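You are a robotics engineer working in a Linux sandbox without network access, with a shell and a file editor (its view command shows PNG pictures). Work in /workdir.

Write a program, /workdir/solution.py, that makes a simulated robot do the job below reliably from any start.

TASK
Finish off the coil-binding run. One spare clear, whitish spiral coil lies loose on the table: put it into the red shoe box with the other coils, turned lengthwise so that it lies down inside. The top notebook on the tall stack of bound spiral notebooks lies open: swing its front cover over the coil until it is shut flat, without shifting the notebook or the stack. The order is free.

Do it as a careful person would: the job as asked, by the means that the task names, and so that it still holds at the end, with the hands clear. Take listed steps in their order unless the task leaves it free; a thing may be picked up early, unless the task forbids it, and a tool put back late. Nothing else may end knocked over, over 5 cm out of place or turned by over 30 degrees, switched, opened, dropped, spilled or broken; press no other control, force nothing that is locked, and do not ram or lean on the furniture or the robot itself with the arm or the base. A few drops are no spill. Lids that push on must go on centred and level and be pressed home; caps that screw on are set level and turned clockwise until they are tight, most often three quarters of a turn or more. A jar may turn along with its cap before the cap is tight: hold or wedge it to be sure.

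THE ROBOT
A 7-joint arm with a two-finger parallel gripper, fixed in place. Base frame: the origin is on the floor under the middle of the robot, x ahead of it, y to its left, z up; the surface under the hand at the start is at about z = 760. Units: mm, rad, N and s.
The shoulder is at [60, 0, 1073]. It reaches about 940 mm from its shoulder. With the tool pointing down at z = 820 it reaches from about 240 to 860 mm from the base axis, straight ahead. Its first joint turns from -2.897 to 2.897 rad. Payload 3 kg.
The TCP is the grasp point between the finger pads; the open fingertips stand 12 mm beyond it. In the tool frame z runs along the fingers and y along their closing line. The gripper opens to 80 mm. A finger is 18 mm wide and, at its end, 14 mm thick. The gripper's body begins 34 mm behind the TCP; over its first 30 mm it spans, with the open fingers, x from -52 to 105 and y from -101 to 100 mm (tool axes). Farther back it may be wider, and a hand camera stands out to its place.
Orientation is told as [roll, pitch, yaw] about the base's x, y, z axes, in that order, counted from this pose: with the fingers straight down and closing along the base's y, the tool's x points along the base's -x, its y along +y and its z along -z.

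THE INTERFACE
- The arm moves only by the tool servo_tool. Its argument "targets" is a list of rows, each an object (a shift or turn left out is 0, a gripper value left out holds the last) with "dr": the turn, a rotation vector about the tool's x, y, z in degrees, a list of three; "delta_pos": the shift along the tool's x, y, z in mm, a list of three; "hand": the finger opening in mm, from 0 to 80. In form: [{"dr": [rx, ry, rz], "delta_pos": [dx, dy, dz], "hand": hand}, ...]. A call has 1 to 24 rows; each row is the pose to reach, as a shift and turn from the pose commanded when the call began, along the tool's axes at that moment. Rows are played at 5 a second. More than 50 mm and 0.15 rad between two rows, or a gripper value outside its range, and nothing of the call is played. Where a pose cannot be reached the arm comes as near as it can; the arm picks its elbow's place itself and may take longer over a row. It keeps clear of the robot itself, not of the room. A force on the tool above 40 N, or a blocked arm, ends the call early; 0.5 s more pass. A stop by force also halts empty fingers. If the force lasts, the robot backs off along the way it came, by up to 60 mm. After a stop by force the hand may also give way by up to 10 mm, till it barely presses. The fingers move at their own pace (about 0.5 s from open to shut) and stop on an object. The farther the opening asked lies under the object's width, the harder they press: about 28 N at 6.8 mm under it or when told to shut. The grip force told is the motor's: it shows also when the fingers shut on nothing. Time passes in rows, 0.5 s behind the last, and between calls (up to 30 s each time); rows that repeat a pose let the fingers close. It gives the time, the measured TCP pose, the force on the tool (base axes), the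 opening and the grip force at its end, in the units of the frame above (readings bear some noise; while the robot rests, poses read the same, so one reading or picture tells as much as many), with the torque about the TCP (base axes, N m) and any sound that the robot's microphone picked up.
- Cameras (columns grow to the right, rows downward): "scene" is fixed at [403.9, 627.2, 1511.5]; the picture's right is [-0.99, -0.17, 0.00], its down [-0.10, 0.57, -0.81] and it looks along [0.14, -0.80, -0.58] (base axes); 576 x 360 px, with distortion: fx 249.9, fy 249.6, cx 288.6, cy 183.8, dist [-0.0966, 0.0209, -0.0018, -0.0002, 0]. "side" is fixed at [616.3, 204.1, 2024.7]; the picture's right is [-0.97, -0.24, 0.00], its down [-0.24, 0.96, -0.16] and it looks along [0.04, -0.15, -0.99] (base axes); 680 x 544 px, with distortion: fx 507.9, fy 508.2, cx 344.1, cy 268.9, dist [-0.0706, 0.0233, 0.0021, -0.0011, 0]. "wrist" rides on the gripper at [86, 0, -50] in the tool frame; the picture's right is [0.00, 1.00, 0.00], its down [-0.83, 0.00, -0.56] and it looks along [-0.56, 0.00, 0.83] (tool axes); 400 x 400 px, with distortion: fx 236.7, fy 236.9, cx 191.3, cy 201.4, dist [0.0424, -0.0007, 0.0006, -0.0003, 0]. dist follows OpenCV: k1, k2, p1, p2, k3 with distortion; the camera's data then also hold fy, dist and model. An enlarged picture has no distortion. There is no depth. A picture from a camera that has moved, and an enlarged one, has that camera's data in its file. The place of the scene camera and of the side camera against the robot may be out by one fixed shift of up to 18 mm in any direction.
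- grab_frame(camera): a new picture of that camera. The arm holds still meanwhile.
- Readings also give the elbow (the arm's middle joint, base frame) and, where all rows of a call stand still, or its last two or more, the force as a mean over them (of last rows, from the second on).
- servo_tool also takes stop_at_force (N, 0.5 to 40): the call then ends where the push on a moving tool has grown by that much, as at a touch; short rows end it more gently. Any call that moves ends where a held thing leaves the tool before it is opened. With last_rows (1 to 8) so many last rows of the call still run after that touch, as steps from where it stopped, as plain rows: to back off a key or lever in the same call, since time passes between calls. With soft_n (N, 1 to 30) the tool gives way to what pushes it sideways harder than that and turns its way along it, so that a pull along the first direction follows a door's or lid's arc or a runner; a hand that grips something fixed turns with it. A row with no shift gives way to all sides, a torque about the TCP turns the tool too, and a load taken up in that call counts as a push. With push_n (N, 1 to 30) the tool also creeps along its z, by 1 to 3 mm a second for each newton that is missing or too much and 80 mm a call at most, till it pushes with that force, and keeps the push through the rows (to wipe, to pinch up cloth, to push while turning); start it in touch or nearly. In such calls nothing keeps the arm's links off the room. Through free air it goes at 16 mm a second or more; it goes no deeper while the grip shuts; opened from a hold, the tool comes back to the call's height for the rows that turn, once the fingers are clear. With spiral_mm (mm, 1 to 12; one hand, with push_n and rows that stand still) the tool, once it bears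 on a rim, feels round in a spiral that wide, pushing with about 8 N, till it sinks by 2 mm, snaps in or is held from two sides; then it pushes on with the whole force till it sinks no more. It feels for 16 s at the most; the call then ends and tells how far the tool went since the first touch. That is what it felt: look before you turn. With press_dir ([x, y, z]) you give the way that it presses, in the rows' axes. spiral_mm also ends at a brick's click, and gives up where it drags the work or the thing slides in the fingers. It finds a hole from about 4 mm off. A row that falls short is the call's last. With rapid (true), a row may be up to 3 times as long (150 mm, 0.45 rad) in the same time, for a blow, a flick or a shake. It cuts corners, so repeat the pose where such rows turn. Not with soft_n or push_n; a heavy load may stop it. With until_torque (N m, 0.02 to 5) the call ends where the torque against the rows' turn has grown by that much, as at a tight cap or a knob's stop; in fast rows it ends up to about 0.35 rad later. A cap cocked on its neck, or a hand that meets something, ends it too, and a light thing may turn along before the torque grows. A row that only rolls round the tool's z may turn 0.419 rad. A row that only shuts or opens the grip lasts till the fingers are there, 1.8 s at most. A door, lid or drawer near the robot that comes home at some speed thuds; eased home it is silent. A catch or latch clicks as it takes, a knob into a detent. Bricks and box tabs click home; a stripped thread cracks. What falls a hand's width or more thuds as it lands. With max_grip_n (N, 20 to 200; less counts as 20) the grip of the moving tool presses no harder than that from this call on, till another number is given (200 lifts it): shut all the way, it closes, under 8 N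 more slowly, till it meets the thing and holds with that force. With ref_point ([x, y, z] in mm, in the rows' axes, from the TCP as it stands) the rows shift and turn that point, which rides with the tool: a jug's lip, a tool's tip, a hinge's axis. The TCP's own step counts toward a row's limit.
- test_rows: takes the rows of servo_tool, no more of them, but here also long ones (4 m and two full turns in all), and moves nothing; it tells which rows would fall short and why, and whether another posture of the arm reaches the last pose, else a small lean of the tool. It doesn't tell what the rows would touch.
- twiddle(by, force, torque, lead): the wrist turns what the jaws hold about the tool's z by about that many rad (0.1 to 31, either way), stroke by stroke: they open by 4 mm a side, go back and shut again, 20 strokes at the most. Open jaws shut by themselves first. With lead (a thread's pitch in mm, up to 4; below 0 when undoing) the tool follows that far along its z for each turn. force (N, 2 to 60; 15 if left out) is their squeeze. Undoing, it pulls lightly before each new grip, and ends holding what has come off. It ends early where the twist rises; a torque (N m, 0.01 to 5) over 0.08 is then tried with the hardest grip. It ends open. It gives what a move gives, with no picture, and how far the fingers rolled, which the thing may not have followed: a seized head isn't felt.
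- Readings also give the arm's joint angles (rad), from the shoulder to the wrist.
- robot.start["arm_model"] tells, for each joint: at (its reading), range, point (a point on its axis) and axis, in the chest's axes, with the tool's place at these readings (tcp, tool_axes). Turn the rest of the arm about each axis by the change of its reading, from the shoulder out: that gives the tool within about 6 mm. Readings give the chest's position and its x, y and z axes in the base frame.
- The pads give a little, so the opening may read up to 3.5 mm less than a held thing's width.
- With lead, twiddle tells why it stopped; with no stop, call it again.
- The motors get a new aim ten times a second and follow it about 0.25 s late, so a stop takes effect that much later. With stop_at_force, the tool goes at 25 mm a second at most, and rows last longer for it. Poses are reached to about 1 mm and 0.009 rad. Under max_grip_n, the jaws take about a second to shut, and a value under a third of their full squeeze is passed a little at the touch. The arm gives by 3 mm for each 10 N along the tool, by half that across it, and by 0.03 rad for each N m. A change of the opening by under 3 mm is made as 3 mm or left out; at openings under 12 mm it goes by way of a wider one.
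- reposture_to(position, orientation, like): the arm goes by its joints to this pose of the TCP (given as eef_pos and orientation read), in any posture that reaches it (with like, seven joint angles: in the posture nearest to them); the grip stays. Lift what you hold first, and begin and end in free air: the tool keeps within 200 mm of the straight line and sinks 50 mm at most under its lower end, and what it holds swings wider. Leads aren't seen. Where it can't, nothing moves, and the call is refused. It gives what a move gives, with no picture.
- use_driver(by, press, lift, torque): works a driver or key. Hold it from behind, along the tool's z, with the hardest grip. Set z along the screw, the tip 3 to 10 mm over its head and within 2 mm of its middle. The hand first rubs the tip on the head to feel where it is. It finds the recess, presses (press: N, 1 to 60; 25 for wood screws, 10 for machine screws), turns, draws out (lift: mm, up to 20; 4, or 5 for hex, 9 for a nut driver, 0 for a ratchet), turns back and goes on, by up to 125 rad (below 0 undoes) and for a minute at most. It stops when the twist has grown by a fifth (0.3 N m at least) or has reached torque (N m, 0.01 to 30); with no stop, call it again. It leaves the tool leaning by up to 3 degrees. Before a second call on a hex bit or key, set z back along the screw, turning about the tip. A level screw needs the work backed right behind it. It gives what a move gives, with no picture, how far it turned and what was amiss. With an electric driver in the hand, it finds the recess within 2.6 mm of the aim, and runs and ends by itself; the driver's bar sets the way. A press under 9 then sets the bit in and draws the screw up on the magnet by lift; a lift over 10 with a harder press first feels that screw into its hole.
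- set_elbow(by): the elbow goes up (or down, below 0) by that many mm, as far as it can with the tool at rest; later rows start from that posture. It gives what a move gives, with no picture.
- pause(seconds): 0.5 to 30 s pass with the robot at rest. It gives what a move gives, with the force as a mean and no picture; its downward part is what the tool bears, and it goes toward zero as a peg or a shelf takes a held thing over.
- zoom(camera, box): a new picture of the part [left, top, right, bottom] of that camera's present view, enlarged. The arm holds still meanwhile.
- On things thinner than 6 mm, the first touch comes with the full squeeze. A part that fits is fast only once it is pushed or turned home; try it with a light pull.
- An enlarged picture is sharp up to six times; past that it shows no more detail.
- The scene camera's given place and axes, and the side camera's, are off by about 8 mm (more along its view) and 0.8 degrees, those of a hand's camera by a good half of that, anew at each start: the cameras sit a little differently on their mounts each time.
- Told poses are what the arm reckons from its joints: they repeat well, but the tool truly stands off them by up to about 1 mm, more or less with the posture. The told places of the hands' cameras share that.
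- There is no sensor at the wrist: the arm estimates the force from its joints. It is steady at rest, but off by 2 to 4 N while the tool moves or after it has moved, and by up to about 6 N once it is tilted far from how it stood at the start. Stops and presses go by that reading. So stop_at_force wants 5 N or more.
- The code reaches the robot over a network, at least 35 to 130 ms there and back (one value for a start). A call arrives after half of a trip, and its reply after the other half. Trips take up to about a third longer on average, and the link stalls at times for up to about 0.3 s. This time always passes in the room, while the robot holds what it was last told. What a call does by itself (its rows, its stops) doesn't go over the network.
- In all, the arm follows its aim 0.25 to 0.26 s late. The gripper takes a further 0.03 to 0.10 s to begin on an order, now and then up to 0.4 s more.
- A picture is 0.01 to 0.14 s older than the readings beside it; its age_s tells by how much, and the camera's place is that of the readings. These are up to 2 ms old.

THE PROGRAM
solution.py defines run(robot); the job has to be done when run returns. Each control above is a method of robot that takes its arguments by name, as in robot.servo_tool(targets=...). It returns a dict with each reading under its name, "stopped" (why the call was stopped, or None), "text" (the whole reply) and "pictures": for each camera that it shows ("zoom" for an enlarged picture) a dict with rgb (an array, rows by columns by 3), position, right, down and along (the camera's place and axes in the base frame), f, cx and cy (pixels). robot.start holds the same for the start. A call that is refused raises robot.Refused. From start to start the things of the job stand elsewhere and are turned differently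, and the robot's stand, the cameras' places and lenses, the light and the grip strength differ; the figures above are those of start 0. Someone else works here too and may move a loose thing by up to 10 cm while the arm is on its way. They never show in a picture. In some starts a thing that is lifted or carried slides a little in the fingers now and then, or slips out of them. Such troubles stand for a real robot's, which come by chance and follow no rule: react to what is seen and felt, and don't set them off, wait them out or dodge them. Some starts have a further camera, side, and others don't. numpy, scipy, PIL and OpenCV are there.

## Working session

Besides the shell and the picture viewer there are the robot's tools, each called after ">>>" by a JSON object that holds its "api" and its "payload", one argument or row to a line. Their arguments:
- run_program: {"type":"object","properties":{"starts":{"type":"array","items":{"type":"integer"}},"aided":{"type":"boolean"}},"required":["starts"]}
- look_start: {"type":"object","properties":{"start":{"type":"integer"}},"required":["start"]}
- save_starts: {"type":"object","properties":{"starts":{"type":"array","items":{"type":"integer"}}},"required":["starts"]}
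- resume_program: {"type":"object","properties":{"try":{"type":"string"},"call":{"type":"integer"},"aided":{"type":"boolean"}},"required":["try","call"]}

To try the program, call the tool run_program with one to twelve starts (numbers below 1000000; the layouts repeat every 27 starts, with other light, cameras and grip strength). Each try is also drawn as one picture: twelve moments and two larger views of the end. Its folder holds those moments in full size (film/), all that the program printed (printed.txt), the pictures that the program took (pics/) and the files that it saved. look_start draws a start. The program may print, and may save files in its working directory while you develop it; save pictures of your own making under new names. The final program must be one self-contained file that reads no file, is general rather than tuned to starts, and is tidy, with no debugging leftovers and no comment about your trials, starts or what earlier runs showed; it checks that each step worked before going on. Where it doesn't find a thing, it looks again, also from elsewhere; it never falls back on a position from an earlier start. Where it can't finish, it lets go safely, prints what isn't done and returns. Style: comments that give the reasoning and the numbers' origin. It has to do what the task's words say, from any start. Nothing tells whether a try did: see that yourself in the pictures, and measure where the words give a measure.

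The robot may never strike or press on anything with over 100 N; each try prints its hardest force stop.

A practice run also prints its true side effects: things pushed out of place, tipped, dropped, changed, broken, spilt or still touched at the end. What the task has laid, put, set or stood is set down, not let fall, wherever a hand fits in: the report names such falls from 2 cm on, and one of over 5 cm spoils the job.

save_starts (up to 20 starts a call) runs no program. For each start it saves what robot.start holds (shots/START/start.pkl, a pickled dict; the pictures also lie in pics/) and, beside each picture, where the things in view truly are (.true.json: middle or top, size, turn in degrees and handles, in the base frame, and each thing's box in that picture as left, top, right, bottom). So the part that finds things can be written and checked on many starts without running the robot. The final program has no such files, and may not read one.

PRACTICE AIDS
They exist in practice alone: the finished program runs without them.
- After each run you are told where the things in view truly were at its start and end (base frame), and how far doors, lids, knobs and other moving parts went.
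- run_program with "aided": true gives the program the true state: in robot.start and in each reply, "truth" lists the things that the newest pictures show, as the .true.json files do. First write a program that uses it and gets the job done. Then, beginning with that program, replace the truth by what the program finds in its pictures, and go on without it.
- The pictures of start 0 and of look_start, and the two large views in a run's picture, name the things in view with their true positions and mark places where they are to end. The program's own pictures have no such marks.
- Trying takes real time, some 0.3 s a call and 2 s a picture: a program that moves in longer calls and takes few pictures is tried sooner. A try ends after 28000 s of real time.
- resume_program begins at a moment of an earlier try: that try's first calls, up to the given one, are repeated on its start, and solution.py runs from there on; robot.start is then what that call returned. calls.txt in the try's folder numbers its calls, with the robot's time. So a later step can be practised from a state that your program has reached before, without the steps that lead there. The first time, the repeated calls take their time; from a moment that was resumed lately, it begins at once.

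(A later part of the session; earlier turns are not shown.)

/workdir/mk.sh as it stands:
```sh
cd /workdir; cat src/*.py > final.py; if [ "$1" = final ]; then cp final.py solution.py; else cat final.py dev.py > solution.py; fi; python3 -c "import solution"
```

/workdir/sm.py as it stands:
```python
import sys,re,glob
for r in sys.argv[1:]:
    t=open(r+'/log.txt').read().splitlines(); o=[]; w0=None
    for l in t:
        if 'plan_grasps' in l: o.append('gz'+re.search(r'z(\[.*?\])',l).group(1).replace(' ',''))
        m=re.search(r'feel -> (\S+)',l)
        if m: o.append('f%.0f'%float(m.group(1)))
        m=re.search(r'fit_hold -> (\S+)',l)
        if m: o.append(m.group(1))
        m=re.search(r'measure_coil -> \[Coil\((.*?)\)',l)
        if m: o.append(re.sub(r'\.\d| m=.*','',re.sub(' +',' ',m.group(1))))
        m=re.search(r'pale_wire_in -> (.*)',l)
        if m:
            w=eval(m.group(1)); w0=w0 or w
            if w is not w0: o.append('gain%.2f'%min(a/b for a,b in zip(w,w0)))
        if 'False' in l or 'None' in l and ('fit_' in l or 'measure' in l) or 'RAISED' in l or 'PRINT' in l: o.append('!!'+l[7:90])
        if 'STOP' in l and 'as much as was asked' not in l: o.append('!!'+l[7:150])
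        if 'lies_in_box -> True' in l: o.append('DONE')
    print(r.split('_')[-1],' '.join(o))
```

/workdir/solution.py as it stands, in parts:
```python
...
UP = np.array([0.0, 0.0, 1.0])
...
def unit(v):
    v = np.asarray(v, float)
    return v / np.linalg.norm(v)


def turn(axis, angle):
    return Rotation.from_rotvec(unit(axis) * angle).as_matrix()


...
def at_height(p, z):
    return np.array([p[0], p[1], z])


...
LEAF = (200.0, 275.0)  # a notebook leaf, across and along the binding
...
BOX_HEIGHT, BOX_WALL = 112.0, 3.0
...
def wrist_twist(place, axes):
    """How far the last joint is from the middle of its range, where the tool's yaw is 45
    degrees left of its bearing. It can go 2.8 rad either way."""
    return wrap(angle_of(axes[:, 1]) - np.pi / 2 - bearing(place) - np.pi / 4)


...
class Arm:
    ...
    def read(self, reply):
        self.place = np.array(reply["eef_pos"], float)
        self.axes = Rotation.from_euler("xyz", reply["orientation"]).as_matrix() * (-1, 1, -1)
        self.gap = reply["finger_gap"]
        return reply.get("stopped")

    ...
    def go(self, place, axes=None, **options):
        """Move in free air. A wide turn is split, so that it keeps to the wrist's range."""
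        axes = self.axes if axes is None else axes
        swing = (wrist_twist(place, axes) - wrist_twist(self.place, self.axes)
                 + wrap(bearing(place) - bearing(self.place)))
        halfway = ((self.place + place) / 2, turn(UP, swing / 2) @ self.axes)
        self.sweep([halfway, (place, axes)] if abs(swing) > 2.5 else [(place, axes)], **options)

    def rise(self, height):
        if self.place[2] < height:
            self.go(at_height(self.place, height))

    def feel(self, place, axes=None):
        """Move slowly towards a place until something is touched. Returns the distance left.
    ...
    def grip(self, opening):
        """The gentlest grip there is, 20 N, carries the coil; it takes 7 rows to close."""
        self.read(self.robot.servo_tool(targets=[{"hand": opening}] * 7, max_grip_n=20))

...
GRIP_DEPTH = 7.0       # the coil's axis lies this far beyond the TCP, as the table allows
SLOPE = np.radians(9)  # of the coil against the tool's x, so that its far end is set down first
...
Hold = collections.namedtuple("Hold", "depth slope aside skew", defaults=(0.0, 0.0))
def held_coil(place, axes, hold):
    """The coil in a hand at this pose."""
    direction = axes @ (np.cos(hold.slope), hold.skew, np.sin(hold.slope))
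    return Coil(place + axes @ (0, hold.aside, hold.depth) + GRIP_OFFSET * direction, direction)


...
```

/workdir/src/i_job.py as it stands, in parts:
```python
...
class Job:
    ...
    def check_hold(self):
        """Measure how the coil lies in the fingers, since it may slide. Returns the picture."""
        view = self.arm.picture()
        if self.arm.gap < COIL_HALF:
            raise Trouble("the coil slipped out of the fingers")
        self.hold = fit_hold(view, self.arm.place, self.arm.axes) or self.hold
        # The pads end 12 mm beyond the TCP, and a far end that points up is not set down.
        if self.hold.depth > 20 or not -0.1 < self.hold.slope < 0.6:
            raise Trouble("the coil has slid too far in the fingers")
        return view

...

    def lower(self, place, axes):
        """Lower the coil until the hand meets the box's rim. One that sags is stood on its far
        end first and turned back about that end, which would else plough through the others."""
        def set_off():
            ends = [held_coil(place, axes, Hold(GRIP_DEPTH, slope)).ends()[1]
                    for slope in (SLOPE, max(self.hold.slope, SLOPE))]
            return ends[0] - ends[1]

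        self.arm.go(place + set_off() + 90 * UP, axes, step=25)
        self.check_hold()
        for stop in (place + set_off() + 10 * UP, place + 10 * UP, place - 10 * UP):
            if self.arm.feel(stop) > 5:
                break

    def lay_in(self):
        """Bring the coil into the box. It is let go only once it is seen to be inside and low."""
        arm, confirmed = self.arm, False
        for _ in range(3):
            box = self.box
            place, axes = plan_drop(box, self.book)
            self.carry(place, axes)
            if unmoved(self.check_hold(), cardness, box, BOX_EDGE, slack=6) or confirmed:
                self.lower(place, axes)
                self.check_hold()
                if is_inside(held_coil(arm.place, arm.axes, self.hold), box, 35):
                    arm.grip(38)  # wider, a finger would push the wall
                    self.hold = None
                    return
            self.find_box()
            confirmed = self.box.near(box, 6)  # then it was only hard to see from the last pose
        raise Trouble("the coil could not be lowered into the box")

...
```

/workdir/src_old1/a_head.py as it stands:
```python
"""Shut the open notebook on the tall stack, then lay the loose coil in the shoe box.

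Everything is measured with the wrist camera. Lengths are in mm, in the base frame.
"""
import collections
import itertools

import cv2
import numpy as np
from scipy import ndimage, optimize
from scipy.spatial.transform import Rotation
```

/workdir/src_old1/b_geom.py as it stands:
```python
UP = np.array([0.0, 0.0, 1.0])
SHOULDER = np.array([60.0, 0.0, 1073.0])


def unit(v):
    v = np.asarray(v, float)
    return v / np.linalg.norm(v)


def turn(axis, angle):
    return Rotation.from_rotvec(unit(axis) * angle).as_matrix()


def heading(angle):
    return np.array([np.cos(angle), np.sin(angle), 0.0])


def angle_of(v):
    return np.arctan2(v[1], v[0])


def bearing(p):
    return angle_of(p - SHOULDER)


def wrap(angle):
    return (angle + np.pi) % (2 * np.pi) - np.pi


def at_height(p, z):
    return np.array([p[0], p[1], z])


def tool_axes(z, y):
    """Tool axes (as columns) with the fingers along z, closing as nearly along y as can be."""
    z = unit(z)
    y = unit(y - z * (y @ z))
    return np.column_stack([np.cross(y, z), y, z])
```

>>> {"api": "run_program", "payload": {
  "starts": [66,70,71,72]
}}

```text
start 66: the program ran to its end; ended at 131 s after 85 calls; force stops 0; side effects: none; picture: runs/016_start66/film.png
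truly, at the start (base frame, mm): binding coil middle [688.0, -281.0, 775.0], turned -46.0 degrees; shoe box middle [326.0, -431.0, 816.0], turned -77.0 degrees; notebook cover middle [715.0, -562.0, 1012.0], turned to 180.0 degrees (shut 0.0, open 180.0)
truly, at the end (base frame, mm): binding coil middle [313.0, -383.0, 779.0], turned -77.0 degrees; shoe box middle [326.0, -430.0, 816.0], turned -77.0 degrees; notebook cover middle [552.0, -718.0, 1028.0], turned to -0.0 degrees (shut 0.0, open 180.0); spiral notebook middle [565.0, -707.0, 1020.0], turned -136.0 degrees; spiral notebook middle [566.0, -703.0, 986.0], turned -136.0 degrees; spiral notebook middle [539.0, -730.0, 1003.0], turned 44.0 degrees; spiral notebook middle [567.0, -698.0, 952.0], turned -136.0 degrees; spiral notebook middle [542.0, -723.0, 969.0], turned 44.0 degrees; spiral notebook middle [565.0, -696.0, 919.0], turned -136.0 degrees; spiral notebook middle [540.0, -722.0, 936.0], turned 44.0 degrees; binding coil middle [333.0, -446.0, 778.0], turned -77.0 degrees; spiral notebook middle [565.0, -692.0, 885.0], turned -136.0 degrees; binding coil middle [319.0, -413.0, 778.0], turned -76.0 degrees; binding coil middle [337.0, -489.0, 778.0], turned -77.0 degrees; spiral notebook middle [541.0, -718.0, 902.0], turned 44.0 degrees; binding coil middle [310.0, -367.0, 778.0], turned -79.0 degrees
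truly, parts that move: notebook cover turns from 0 (shut) to 180 (open) degrees: 180 at the start, -0 to 180 on the way, -0 at the end

start 70: the program ran to its end; ended at 127 s after 85 calls; force stops 0; side effects: none; picture: runs/016_start70/film.png
truly, at the start (base frame, mm): binding coil middle [635.0, 388.0, 775.0], turned -1.0 degrees; shoe box middle [473.0, -140.0, 816.0], turned -48.0 degrees; notebook cover middle [853.0, 208.0, 1012.0], turned to 180.0 degrees (shut 0.0, open 180.0)
truly, at the end (base frame, mm): binding coil middle [448.0, -111.0, 778.0], turned -49.0 degrees; shoe box middle [473.0, -140.0, 816.0], turned -48.0 degrees; notebook cover middle [849.0, -18.0, 1028.0], turned to -0.0 degrees (shut 0.0, open 180.0); spiral notebook middle [849.0, -1.0, 1020.0], turned -91.0 degrees; spiral notebook middle [847.0, -35.0, 1003.0], turned 89.0 degrees; spiral notebook middle [847.0, 3.0, 986.0], turned -91.0 degrees; spiral notebook middle [845.0, -28.0, 969.0], turned 89.0 degrees; spiral notebook middle [844.0, 7.0, 952.0], turned -91.0 degrees; spiral notebook middle [842.0, -30.0, 936.0], turned 89.0 degrees; spiral notebook middle [842.0, 7.0, 919.0], turned -91.0 degrees; spiral notebook middle [840.0, -26.0, 902.0], turned 89.0 degrees; spiral notebook middle [839.0, 10.0, 885.0], turned -91.0 degrees; binding coil middle [485.0, -146.0, 778.0], turned -48.0 degrees; binding coil middle [460.0, -127.0, 778.0], turned -48.0 degrees; binding coil middle [427.0, -85.0, 778.0], turned -50.0 degrees; spiral notebook middle [837.0, -23.0, 869.0], turned 89.0 degrees
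truly, parts that move: notebook cover turns from 0 (shut) to 180 (open) degrees: 180 at the start, -0 to 180 on the way, -0 at the end; punch lever turns from 0 (shut) to 62 (open) degrees: -0 at the start, -0 to -0 on the way, -0 at the end

start 71: the program ran to its end; ended at 131 s after 85 calls; force stops 0; side effects: none; picture: runs/016_start71/film.png
truly, at the start (base frame, mm): binding coil middle [635.0, 288.0, 775.0], turned -1.0 degrees; shoe box middle [450.0, -190.0, 816.0], turned -36.0 degrees; notebook cover middle [853.0, 108.0, 1012.0], turned to 180.0 degrees (shut 0.0, open 180.0)
truly, at the end (base frame, mm): binding coil middle [412.0, -168.0, 778.0], turned -36.0 degrees; shoe box middle [450.0, -190.0, 816.0], turned -36.0 degrees; notebook cover middle [849.0, -118.0, 1028.0], turned to -0.0 degrees (shut 0.0, open 180.0); spiral notebook middle [849.0, -100.0, 1020.0], turned -91.0 degrees; spiral notebook middle [847.0, -135.0, 1003.0], turned 89.0 degrees; spiral notebook middle [847.0, -97.0, 986.0], turned -91.0 degrees; spiral notebook middle [845.0, -128.0, 969.0], turned 89.0 degrees; spiral notebook middle [844.0, -93.0, 952.0], turned -91.0 degrees; spiral notebook middle [842.0, -129.0, 936.0], turned 89.0 degrees; spiral notebook middle [842.0, -93.0, 919.0], turned -91.0 degrees; spiral notebook middle [840.0, -126.0, 902.0], turned 89.0 degrees; binding coil middle [465.0, -197.0, 778.0], turned -36.0 degrees; binding coil middle [497.0, -228.0, 778.0], turned -36.0 degrees; binding coil middle [433.0, -182.0, 778.0], turned -36.0 degrees; spiral notebook middle [839.0, -90.0, 885.0], turned -91.0 degrees; binding coil middle [396.0, -145.0, 778.0], turned -36.0 degrees
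truly, parts that move: notebook cover turns from 0 (shut) to 180 (open) degrees: 180 at the start, -0 to 180 on the way, -0 at the end; punch lever turns from 0 (shut) to 62 (open) degrees: -0 at the start, -0 to -0 on the way, -0 at the end

start 72: the program ran to its end; ended at 133 s after 85 calls; force stops 0; side effects: none; picture: runs/016_start72/film.png
truly, at the start (base frame, mm): binding coil middle [635.0, 288.0, 775.0], turned -1.0 degrees; shoe box middle [457.0, -200.0, 816.0], turned -36.0 degrees; notebook cover middle [853.0, 108.0, 1012.0], turned to 180.0 degrees (shut 0.0, open 180.0)
truly, at the end (base frame, mm): binding coil middle [420.0, -176.0, 778.0], turned -37.0 degrees; shoe box middle [457.0, -200.0, 816.0], turned -36.0 degrees; notebook cover middle [849.0, -118.0, 1028.0], turned to -0.0 degrees (shut 0.0, open 180.0); spiral notebook middle [849.0, -100.0, 1020.0], turned -91.0 degrees; spiral notebook middle [847.0, -135.0, 1003.0], turned 89.0 degrees; spiral notebook middle [847.0, -97.0, 986.0], turned -91.0 degrees; spiral notebook middle [845.0, -128.0, 969.0], turned 89.0 degrees; spiral notebook middle [844.0, -93.0, 952.0], turned -91.0 degrees; spiral notebook middle [842.0, -129.0, 936.0], turned 89.0 degrees; spiral notebook middle [842.0, -93.0, 919.0], turned -91.0 degrees; spiral notebook middle [840.0, -126.0, 902.0], turned 89.0 degrees; spiral notebook middle [839.0, -90.0, 885.0], turned -91.0 degrees; binding coil middle [467.0, -203.0, 778.0], turned -36.0 degrees; binding coil middle [504.0, -237.0, 778.0], turned -36.0 degrees; binding coil middle [439.0, -191.0, 778.0], turned -36.0 degrees; spiral notebook middle [837.0, -123.0, 869.0], turned 89.0 degrees
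truly, parts that move: notebook cover turns from 0 (shut) to 180 (open) degrees: 180 at the start, -0 to 180 on the way, -0 at the end; punch lever turns from 0 (shut) to 62 (open) degrees: -0 at the start, -0 to -0 on the way, -0 at the end
```

```bash
cd /workdir && python3 sm.py runs/016_*; grep -h -B1 'unmoved' runs/016_*/log.txt | grep fit_panel | grep ' 872\. '; grep -h "'carry'\|'lower'" runs/016_start66/log.txt | cut -c1-130
```

```text
start66 f0 [ 691 -279 774] 44° el 0 gz[0.04,-0.27,-0.96] f1 f4 H(5,9°,0,1°) H(5,9°,1,0°) H(6,13°,1,1°) H(5,18°,3,1°) H(7,21°,3,0°) H(7,22°,2,1°) f1 f1 f10 H(5,7°,2,2°) gain1.36 DONE
start70 f2 [635 388 773] 89° el 0 gz[0.22,-0.16,-0.96] f1 f6 H(7,9°,-2,0°) H(8,10°,-0,0°) H(7,9°,-1,0°) H(7,9°,-1,0°) H(7,9°,-0,0°) H(7,9°,0,-0°) f1 f1 f10 H(7,8°,-0,0°) gain1.80 DONE
start71 f1 [634. 290 772] 89° el 0 gz[0.22,-0.16,-0.96] f1 f6 H(7,10°,-0,0°) H(7,10°,-0,1°) H(7,9°,-1,0°) H(7,9°,0,0°) H(8,10°,1,-0°) H(7,9°,1,0°) f0 f0 f10 H(8,8°,1,1°) gain1.66 DONE
start72 f1 [635. 289 773] 89° el 0 gz[0.22,-0.16,-0.96] f1 f5 H(6,8°,-0,-0°) H(12,10°,0,-0°) H(7,13°,-1,0°) H(8,16°,1,0°) H(7,16°,1,0°) H(7,22°,1,0°) f0 f0 f11 H(6,9°,1,1°) gain1.61 DONE
 105.8 fit_panel -> [Panel([ 328.5 -428.7  872. ] 13.3°), [1.0, 0.79, nan, nan]]
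 102.8 fit_panel -> [Panel([ 474.7 -139.6  872. ] 41.7°), [0.83, 0.79, nan, nan]]
 107.5 fit_panel -> [Panel([ 449.4 -188.7  872. ] 54.0°), [1.0, 0.7, nan, nan]]
 107.2 fit_panel -> [Panel([ 457.5 -198.7  872. ] 54.0°), [1.0, 0.75, nan, nan]]
  95.4       . servo_tool ['carry'] [760.9, -196.5, 1016.6] q [-0.26, 0.56, 0.06, 1.45, -0.33, 1.05, -0.83] gap 28.7 el [290.1, -5
  96.4       . servo_tool ['carry'] [761.2, -196.7, 1035.8] q [-0.26, 0.54, 0.06, 1.43, -0.32, 1.09, -0.84] gap 28.7 el [285.7, -5
  99.7       . servo_tool ['carry'] [537.4, -232.3, 1038.2] q [-0.39, -0.08, -0.01, 2.29, -0.32, 0.8, -0.95] gap 28.7 el [113.9, -
 102.6       . servo_tool ['carry'] [563.8, -282.6, 1051.1] q [-0.51, 0.3, -0.1, 1.7, 0.27, 1.48, -0.98] gap 28.7 el [205.1, -90.1
 104.8       . servo_tool ['carry'] [410.2, -365.6, 1068.2] q [-0.65, 0.11, -0.22, 1.9, 0.17, 1.51, -1.22] gap 28.7 el [140.0, -83
 105.8       . set_elbow ['carry'] [410.6, -365.8, 1068.3] q [-0.65, 0.11, -0.22, 1.9, 0.17, 1.51, -1.22] gap 28.7 el [140.0, -83.
 108.1       . servo_tool ['lower'] [405.4, -387.5, 948.7] q [-0.67, 0.28, -0.23, 1.99, 0.22, 1.26, -1.32] gap 28.7 el [176.9, -11
 112.3       . servo_tool ['lower'] [404.3, -389.4, 873.9] q [-0.68, 0.41, -0.22, 2.02, 0.26, 1.12, -1.36] gap 28.7 el [203.2, -13
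 115.1       . servo_tool ['lower'] [411.6, -366.4, 825.4] q [-0.67, 0.47, -0.19, 2.08, 0.3, 0.99, -1.38] gap 28.7 el [219.1, -145
 116.6    STOP ['lower'] [410.9, -366.0, 815.3] stopped in row 1: the force on the tool changed by as much as was asked; the comma
 116.6       . servo_tool ['lower'] [410.9, -366.0, 815.3] q [-0.67, 0.49, -0.18, 2.07, 0.3, 0.98, -1.38] gap 28.7 el [222.9, -149
 117.6    STOP ['lower'] [411.0, -365.8, 815.3] stopped in row 1: the force on the tool changed by as much as was asked; the comma
 117.6       . servo_tool ['lower'] [411.0, -365.8, 815.3] q [-0.67, 0.49, -0.18, 2.07, 0.3, 0.98, -1.38] gap 28.7 el [222.9, -149
```

```bash
cd /workdir && python3 - <<'EOF'
s=open('src/i_job.py').read()
i=s.index('    def lower'); j=s.index('    def lay_in')
s=s[:i]+'''    def lower(self, place, axes):
        """Lower the coil until the hand meets the box's rim. One that sags is stood on its far
        end first and turned back about that end, which would else plough through the others."""
        def standing(slope):
            ends = [held_coil(place, axes, Hold(GRIP_DEPTH, s)).ends()[1] for s in (SLOPE, slope)]
            return place + 10 * UP + ends[0] - ends[1]

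        self.arm.go(standing(max(self.hold.slope, SLOPE)) + 80 * UP, axes, step=25)
        self.check_hold()
        slopes = [*np.arange(self.hold.slope, SLOPE + 0.04, -0.2), SLOPE]
        for stop in [*map(standing, slopes), place - 10 * UP]:
            if self.arm.feel(stop) > 5:
                break

'''+s[j:]
s=s.replace("if self.hold.depth > 20 or not -0.1 < self.hold.slope < 0.6:","if self.hold.depth > 20 or self.hold.slope < -0.1:")
open('src/i_job.py','w').write(s)
EOF
cat > inj2.py <<'EOF'

_carry=Job.carry
def _bad_carry(job,place,axes):
    if getattr(job,'_dropped',0): return _carry(job,place,axes)
    job._dropped=1
    arm=job.arm; rng=np.random.default_rng(int(arm.robot.start['pictures']['wrist']['rgb'].sum()))
    height=job.table+BOX_HEIGHT+90; arm.rise(height)
    offset=held_coil(np.zeros(3),np.eye(3),job.hold).middle
    pivot=at_height((arm.place+arm.axes@offset+job.box.middle)/2,height)
    pivot-=job.book.along*max(0,(pivot-job.book.hinge)@job.book.along+LEAF[1]/2+220)
    arm.go(pivot-arm.axes@offset)
    ax=turn(UP,rng.choice([0,1])*rng.uniform(-1.2,1.2))@axes
    if abs(wrist_twist(pivot,ax))>2.3: ax=axes
    arm.go(pivot-ax@offset,ax)
    mid=at_height(job.box.middle+unit(at_height(pivot-job.box.middle,0))*rng.uniform(40,190),height)
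    mid-=job.book.along*max(0,(mid-job.book.hinge)@job.book.along+LEAF[1]/2+200)
    arm.go(mid-ax@offset,ax)
    arm.grip(60); arm.grip(0); job.check_hold()
Job.carry=_bad_carry
EOF
sh mk.sh; cat inj2.py >> solution.py; python3 -c "import solution"
```

```text
(no output)
```

>>> {"api": "run_program", "payload": {
  "starts": [54,55,57,58,60,63],
  "aided": true
}}

```text
start 54: the program ran to its end; ended at 196 s after 130 calls; force stops 0; side effects: coil was dropped, not set down; binding coil was let fall 10 cm into its place; picture: runs/017_start54/film.png
truly, at the start (base frame, mm): binding coil middle [635.0, 288.0, 775.0], turned -1.0 degrees; shoe box middle [529.0, -109.0, 816.0], turned -14.0 degrees; notebook cover middle [853.0, 108.0, 1012.0], turned to 180.0 degrees (shut 0.0, open 180.0)
truly, at the end (base frame, mm): binding coil middle [501.0, -6.0, 847.0], turned -50.0 degrees; shoe box middle [529.0, -109.0, 816.0], turned -14.0 degrees; notebook cover middle [849.0, -118.0, 1028.0], turned to -0.0 degrees (shut 0.0, open 180.0); binding coil middle [463.0, -85.0, 778.0], turned -14.0 degrees; binding coil middle [510.0, -107.0, 778.0], turned -14.0 degrees; binding coil middle [549.0, -111.0, 778.0], turned -14.0 degrees; binding coil middle [589.0, -128.0, 778.0], turned -14.0 degrees; spiral notebook middle [849.0, -101.0, 1020.0], turned -91.0 degrees; spiral notebook middle [847.0, -97.0, 986.0], turned -91.0 degrees; spiral notebook middle [844.0, -93.0, 952.0], turned -91.0 degrees; spiral notebook middle [847.0, -135.0, 1003.0], turned 89.0 degrees; wood splinter middle [666.0, 99.0, 761.0], turned -145.0 degrees; spiral notebook middle [845.0, -128.0, 969.0], turned 89.0 degrees; spiral notebook middle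 [842.0, -93.0, 919.0], turned -91.0 degrees; spiral notebook middle [842.0, -130.0, 936.0], turned 89.0 degrees; spiral notebook middle [839.0, -90.0, 885.0], turned -91.0 degrees
truly, parts that move: notebook cover turns from 0 (shut) to 180 (open) degrees: 180 at the start, -0 to 180 on the way, -0 at the end
Moving the coil: the coil slipped out of the fingers.
Not done: putting the coil in the box (it could not be brought there).

start 55: the program ran to its end; ended at 287 s after 187 calls; force stops 0; side effects: binding coil was let fall 3 cm into its place; picture: runs/017_start55/film.png
truly, at the start (base frame, mm): binding coil middle [635.0, 238.0, 775.0], turned -1.0 degrees; shoe box middle [413.0, -150.0, 816.0], turned -76.0 degrees; notebook cover middle [853.0, 58.0, 1012.0], turned to 180.0 degrees (shut 0.0, open 180.0)
truly, at the end (base frame, mm): binding coil middle [403.0, -113.0, 780.0], turned 115.0 degrees; shoe box middle [413.0, -150.0, 816.0], turned -76.0 degrees; notebook cover middle [849.0, -168.0, 1028.0], turned to -0.0 degrees (shut 0.0, open 180.0)
truly, parts that move: notebook cover turns from 0 (shut) to 180 (open) degrees: 180 at the start, -0 to 180 on the way, -0 at the end; punch lever turns from 0 (shut) to 62 (open) degrees: -0 at the start, -0 to -0 on the way, -0 at the end
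Moving the coil: the coil slipped out of the fingers.
Moving the coil: the coil slipped out of the fingers.
Not done: putting the coil in the box (the loose coil was not found).

start 57: the program ran to its end; ended at 189 s after 122 calls; force stops 0; side effects: shoe box was pushed out of place; coil was dropped, not set down; binding coil was let fall 8 cm into its place; picture: runs/017_start57/film.png
truly, at the start (base frame, mm): binding coil middle [635.0, 338.0, 775.0], turned -1.0 degrees; shoe box middle [372.0, -24.0, 816.0], turned -71.0 degrees; notebook cover middle [853.0, 158.0, 1012.0], turned to 180.0 degrees (shut 0.0, open 180.0)
truly, at the end (base frame, mm): binding coil middle [456.0, 97.0, 853.0], turned -112.0 degrees; shoe box middle [340.0, 102.0, 816.0], turned -73.0 degrees; notebook cover middle [849.0, -68.0, 1028.0], turned to -0.0 degrees (shut 0.0, open 180.0); binding coil middle [350.0, 78.0, 778.0], turned -73.0 degrees; binding coil middle [358.0, 34.0, 778.0], turned -73.0 degrees; binding coil middle [331.0, 119.0, 778.0], turned -73.0 degrees; binding coil middle [324.0, 165.0, 778.0], turned -73.0 degrees; wood splinter middle [666.0, 149.0, 761.0], turned -145.0 degrees; spiral notebook middle [849.0, -50.0, 1020.0], turned -91.0 degrees; spiral notebook middle [847.0, -47.0, 986.0], turned -91.0 degrees; spiral notebook middle [844.0, -43.0, 952.0], turned -91.0 degrees; spiral notebook middle [847.0, -85.0, 1003.0], turned 89.0 degrees; spiral notebook middle [842.0, -43.0, 919.0], turned -91.0 degrees; spiral notebook middle [845.0, -78.0, 969.0], turned 89.0 degrees; spiral notebook middle [842.0, -79.0, 936.0], turned 89.0 degrees; spiral notebook middle [839.0, -40.0, 885.0], turned -91.0 degrees
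truly, parts that move: notebook cover turns from 0 (shut) to 180 (open) degrees: 180 at the start, -0 to 180 on the way, -0 at the end
Moving the coil: the coil slipped out of the fingers.
Not done: putting the coil in the box (it could not be brought there).

start 58: the program ran to its end; ended at 179 s after 117 calls; force stops 0; side effects: none; picture: runs/017_start58/film.png
truly, at the start (base frame, mm): binding coil middle [635.0, 338.0, 775.0], turned -1.0 degrees; shoe box middle [398.0, -207.0, 816.0], turned -34.0 degrees; notebook cover middle [853.0, 158.0, 1012.0], turned to 180.0 degrees (shut 0.0, open 180.0)
truly, at the end (base frame, mm): binding coil middle [360.0, -185.0, 777.0], turned -32.0 degrees; shoe box middle [398.0, -207.0, 816.0], turned -34.0 degrees; notebook cover middle [849.0, -68.0, 1028.0], turned to -0.0 degrees (shut 0.0, open 180.0); spiral notebook middle [847.0, -85.0, 1003.0], turned 89.0 degrees; spiral notebook middle [849.0, -50.0, 1020.0], turned -91.0 degrees; spiral notebook middle [845.0, -78.0, 969.0], turned 89.0 degrees; spiral notebook middle [847.0, -47.0, 986.0], turned -91.0 degrees; binding coil middle [414.0, -214.0, 778.0], turned -34.0 degrees; binding coil middle [446.0, -243.0, 778.0], turned -34.0 degrees; binding coil middle [380.0, -202.0, 778.0], turned -33.0 degrees; spiral notebook middle [842.0, -79.0, 936.0], turned 89.0 degrees; spiral notebook middle [844.0, -43.0, 952.0], turned -91.0 degrees; binding coil middle [342.0, -166.0, 778.0], turned -34.0 degrees
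truly, parts that move: notebook cover turns from 0 (shut) to 180 (open) degrees: 180 at the start, -0 to 180 on the way, -0 at the end; punch lever turns from 0 (shut) to 62 (open) degrees: -0 at the start, -0 to -0 on the way, -0 at the end
Moving the coil: the coil slipped out of the fingers.

start 60: the program ran to its end; ended at 284 s after 186 calls; force stops 0; side effects: none; picture: runs/017_start60/film.png
truly, at the start (base frame, mm): binding coil middle [635.0, 338.0, 775.0], turned -1.0 degrees; shoe box middle [439.0, -80.0, 816.0], turned -138.0 degrees; notebook cover middle [853.0, 158.0, 1012.0], turned to 180.0 degrees (shut 0.0, open 180.0)
truly, at the end (base frame, mm): binding coil middle [397.0, -101.0, 794.0], turned 39.0 degrees; shoe box middle [439.0, -79.0, 816.0], turned -138.0 degrees; notebook cover middle [849.0, -68.0, 1028.0], turned to -0.0 degrees (shut 0.0, open 180.0); spiral notebook middle [849.0, -51.0, 1020.0], turned -91.0 degrees; spiral notebook middle [847.0, -85.0, 1003.0], turned 89.0 degrees; spiral notebook middle [847.0, -47.0, 986.0], turned -91.0 degrees; spiral notebook middle [845.0, -78.0, 969.0], turned 89.0 degrees; spiral notebook middle [844.0, -43.0, 952.0], turned -91.0 degrees; spiral notebook middle [842.0, -80.0, 936.0], turned 89.0 degrees; spiral notebook middle [842.0, -43.0, 919.0], turned -91.0 degrees; spiral notebook middle [840.0, -76.0, 902.0], turned 89.0 degrees; spiral notebook middle [839.0, -40.0, 885.0], turned -91.0 degrees; spiral notebook middle [837.0, -73.0, 869.0], turned 89.0 degrees; spiral notebook middle [837.0, -39.0, 852.0], turned -91.0 degrees; spiral notebook middle [834.0, -74.0, 835.0], turned 89.0 degrees; spiral notebook middle [834.0, -39.0,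 818.0], turned -91.0 degrees
truly, parts that move: notebook cover turns from 0 (shut) to 180 (open) degrees: 180 at the start, -0 to 180 on the way, -0 at the end; punch lever turns from 0 (shut) to 62 (open) degrees: -0 at the start, -0 to -0 on the way, -0 at the end
Moving the coil: the coil slipped out of the fingers.
Not done: putting the coil in the box (the loose coil was not found).

start 63: the program ran to its end; ended at 226 s after 151 calls; force stops 0; side effects: coil was dropped, not set down; binding coil was let fall 18 cm into its place; picture: runs/017_start63/film.png
truly, at the start (base frame, mm): binding coil middle [635.0, 338.0, 775.0], turned -1.0 degrees; shoe box middle [410.0, -34.0, 816.0], turned -96.0 degrees; notebook cover middle [853.0, 158.0, 1012.0], turned to 180.0 degrees (shut 0.0, open 180.0)
truly, at the end (base frame, mm): binding coil middle [481.0, 82.0, 775.0], turned -105.0 degrees; shoe box middle [408.0, -37.0, 816.0], turned -96.0 degrees; notebook cover middle [849.0, -68.0, 1028.0], turned to -0.0 degrees (shut 0.0, open 180.0); binding coil middle [420.0, 36.0, 778.0], turned -96.0 degrees; binding coil middle [408.0, -11.0, 778.0], turned -96.0 degrees; binding coil middle [409.0, -54.0, 778.0], turned -96.0 degrees; binding coil middle [399.0, -96.0, 778.0], turned -96.0 degrees; wood splinter middle [666.0, 149.0, 761.0], turned -145.0 degrees; paper offcut middle [650.0, 317.0, 760.0], its own corners [[719.0, 289.0, 760.0], [585.0, 353.0, 760.0], [581.0, 344.0, 760.0], [714.0, 280.0, 760.0]], 100% lying open
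truly, parts that move: notebook cover turns from 0 (shut) to 180 (open) degrees: 180 at the start, -0 to 180 on the way, -0 at the end
Moving the coil: the coil slipped out of the fingers.
Not done: putting the coil in the box (it could not be brought there).
```

```bash
cd /workdir && ls && cat mk.sh && wc -l src/*.py && cat src/a_head.py src/b_geom.py src/c_view.py
```

```text
dev.py
devaid.py
devlib.py
e1.py
e2.py
e3.py
e4.py
e5.py
e6.py
final.py
good1.py
inj1.py
inj2.py
lg.sh
lv.py
mk.sh
mont.py
mounts.pkl
off.py
pics
quiet.py
runs
shots
sm.py
solution.py
src
src_old1
start0
t1.py
t10.py
t11.py
t12.py
t13.py
t14.py
t15.py
t16.py
t17.py
t18.py
t19.py
t2.py
t20.py
t21.py
t22.py
t3.py
t4.py
t5.py
t6.py
t7.py
t8.py
t9.py
tab.py
v
cd /workdir; cat src/*.py > final.py; if [ "$1" = final ]; then cp final.py solution.py; else cat final.py dev.py > solution.py; fi; python3 -c "import solution"
   20 src/a_head.py
   53 src/b_geom.py
  115 src/c_view.py
  147 src/d_find.py
   70 src/e1_book.py
  146 src/e2_coil.py
   55 src/e3_box.py
  109 src/g_arm.py
  115 src/h_plan.py
  306 src/i_job.py
 1136 total
"""Shut the open notebook on the tall stack, then lay the loose coil in the shoe box.

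The notebook comes first because its open cover overhangs the way to the coil. Everything is
measured with the wrist camera, which gets close and is there in every room. It has no depth,
so models of known size are fitted to pictures from several places. Lengths are in mm and
places in the base frame; the sizes of the things are their measured ones.
"""
import collections
import contextlib
import itertools

import cv2
import numpy as np
from scipy import ndimage, optimize
from scipy.spatial.transform import Rotation

UP = np.array([0.0, 0.0, 1.0])
SHOULDER = np.array([60.0, 0.0, 1073.0])


# ---- Geometry

def unit(v):
    v = np.asarray(v, float)
    return v / np.linalg.norm(v)


def turn(axis, angle):
    return Rotation.from_rotvec(unit(axis) * angle).as_matrix()


def heading(angle):
    return np.array([np.cos(angle), np.sin(angle), 0.0])


def angle_of(v):
    return np.arctan2(v[1], v[0])


def bearing(p):
    return angle_of(p - SHOULDER)


def wrap(angle):
    return (angle + np.pi) % (2 * np.pi) - np.pi


def at_height(p, z):
    return np.array([p[0], p[1], z])


def on_sight(eye, points, z):
    """Where the lines from an eye through points reach the height z."""
    sights = points - eye
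    return eye + sights * ((z - eye[..., 2]) / sights[:, 2])[:, None]


def tool_axes(z, y):
    """Tool axes (as columns) with the fingers along z, closing as nearly along y as can be."""
    z = unit(z)
    y = unit(y - z * (y @ z))
    return np.column_stack([np.cross(y, z), y, z])


def climb(score, start, steps):
    """The parameters near a start that score highest, to a tenth of the first steps."""
    size = len(start)
    best = optimize.minimize(
        lambda x: -score(start + x * steps), np.zeros(size), method="Nelder-Mead",
        options={"initial_simplex": np.eye(size + 1, size, -1), "xatol": 0.1, "fatol": np.inf})
    return start + best.x * steps


# ---- Pictures

class View:
    """One picture with its camera. `mount` is the camera's true turn and shift against the
    told ones, in its own axes; all views share it. `hidden` are hulls that block the view."""

    def __init__(self, picture, mount, hidden=()):
        self.rgb = np.ascontiguousarray(picture["rgb"])
        self.told_axes = np.column_stack([picture[k] for k in ("right", "down", "along")])
        self.told_place = np.array(picture["position"], float)
        self.focal = np.array([picture["f"], picture.get("fy", picture["f"])], float)
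        self.centre = np.array([picture["cx"], picture["cy"]], float)
        self.dist = np.array(picture.get("dist", np.zeros(5)), float)
        self.mount = mount
        # Whitish wire stands out most in red, and in a log whatever the light's strength.
        self.log_red = np.log(self.rgb[..., 0].astype(np.float32) + 12)
        self.free = np.ones(self.rgb.shape[:2], np.float32)
        for corners in hidden:
            pixels = self.project(corners)
            pixels = pixels[np.isfinite(pixels[:, 0])].astype(np.int32)
            if len(pixels):
                cv2.fillConvexPoly(self.free, cv2.convexHull(pixels), 0)

    def pose(self, mount=None):
        mount = self.mount if mount is None else mount
        return (self.told_place + self.told_axes @ mount[3:],
                self.told_axes @ Rotation.from_rotvec(mount[:3]).as_matrix())

    def project(self, points):
        """Pixels of base-frame points; NaN for those behind or far beside the camera."""
        place, axes = self.pose()
        local = (points - place) @ axes
        depth = np.where(local[..., 2] > 10, local[..., 2], np.nan)
        x, y = local[..., 0] / depth, local[..., 1] / depth
        r2 = x * x + y * y
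        r2 = np.where(r2 < 4, r2, np.nan)
        k1, k2, p1, p2, k3 = self.dist
        gain = 1 + r2 * (k1 + r2 * (k2 + r2 * k3))
        bent = np.stack([x * gain + 2 * p1 * x * y + p2 * (r2 + 2 * x * x),
                         y * gain + 2 * p2 * x * y + p1 * (r2 + 2 * y * y)], -1)
        return bent * self.focal + self.centre

    def sights(self, pixels):
        """Unit lines of sight of pixels, in the camera's axes."""
        plain = ((pixels - self.centre) / self.focal).reshape(-1, 1, 2)
        flat = cv2.undistortPoints(plain, np.eye(3), self.dist)[:, 0]
        lines = np.column_stack([flat, np.ones(len(flat))])
        return lines / np.linalg.norm(lines, axis=1, keepdims=True)

    def sample(self, image, points):
        """An image's values at a 2-D array of base-frame points, and which are in view."""
        pixels = np.nan_to_num(self.project(points), nan=-9).astype(np.float32)
        values = cv2.remap(image, pixels, None, cv2.INTER_LINEAR)
        return values, cv2.remap(self.free, pixels, None, cv2.INTER_LINEAR) > 0.99


def finger_hulls(place, axes, gap):
    """Corners of two hulls that hold the fingers (18 by 14 at the tip) with 3 mm to spare."""
    hulls = []
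    for side in (-1, 1):
        corners = [(x, side * (gap / 2 + y), z) for x in (-13, 13)
                   for y, z in ((-3, 15), (17, 15), (-3, -12), (34, -36), (8, -36))]
        hulls.append(place + np.array(corners) @ axes.T)
    return hulls


def landmarks(view):
    """Lines of sight and descriptors of a picture's distinct spots."""
    grey = cv2.createCLAHE(2.0, (4, 4)).apply(cv2.cvtColor(view.rgb, cv2.COLOR_RGB2GRAY))
    free = cv2.erode(view.free, np.ones((9, 9))).astype(np.uint8)
    finder = cv2.SIFT_create(1200, contrastThreshold=0.015, enable_precise_upscale=True)
    spots, descriptors = finder.detectAndCompute(grey, free)
    if len(spots) < 2:
        return np.zeros((0, 3)), np.zeros((0, 128), np.float32)
    descriptors = np.sqrt(descriptors / descriptors.sum(1, keepdims=True))
    return view.sights(np.array([s.pt for s in spots])), descriptors


def calibrate(views, mount):
    """Refine the camera's mount in place, so that the lines of sight of spots seen in two
    pictures meet. As told, it is too far out for a 42 mm opening round a 30 mm coil."""
    marks = [landmarks(v) for v in views]
    index, sight = [], []
    for i, j in itertools.combinations(range(len(views)), 2):
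        if np.linalg.norm(views[i].told_place - views[j].told_place) < 60 or not len(marks[j][0]):
            continue
        for best, second in cv2.BFMatcher().knnMatch(marks[i][1], marks[j][1], k=2):
            if best.distance < 0.8 * second.distance:
                index.append((i, j))
                sight.append((marks[i][0][best.queryIdx], marks[j][0][best.trainIdx]))
    if len(index) < 50:
        return
    index, sight = np.array(index), np.array(sight)

    def meet(trial):
        """By how many pixels each pair of lines misses, and how far away."""
        poses = [v.pose(trial) for v in views]
        places = np.array([p[0] for p in poses])[index]
        lines = np.einsum("nkij,nkj->nki", np.array([p[1] for p in poses])[index], sight)
        a, b, base = lines[:, 0], lines[:, 1], places[:, 1] - places[:, 0]
        normal = np.cross(a, b)
        reach = np.sum(np.cross(base, b) * normal, 1) / np.sum(normal * normal, 1)
        spread = np.hypot(np.linalg.norm(np.cross(base, a), axis=1),
                          np.linalg.norm(np.cross(base, b), axis=1))
        return np.sum(base * normal, 1) / spread * views[0].focal[0], reach

    likely = np.repeat([0.008, 4.5], 3)  # the mount's stated error, rad and mm
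    for gate, noise in ((8, 1.5), (2.5, 0.5), (1.2, 0.3)):  # false pairs drop out step by step
        miss, reach = meet(mount)
        good = (np.abs(miss) < gate) & (reach > 150) & (reach < 1500)
        fit = optimize.least_squares(lambda m: np.r_[meet(m * likely)[0][good] / noise, 2 * m],
                                     mount / likely, loss="soft_l1")
        mount[:] = fit.x * likely
```

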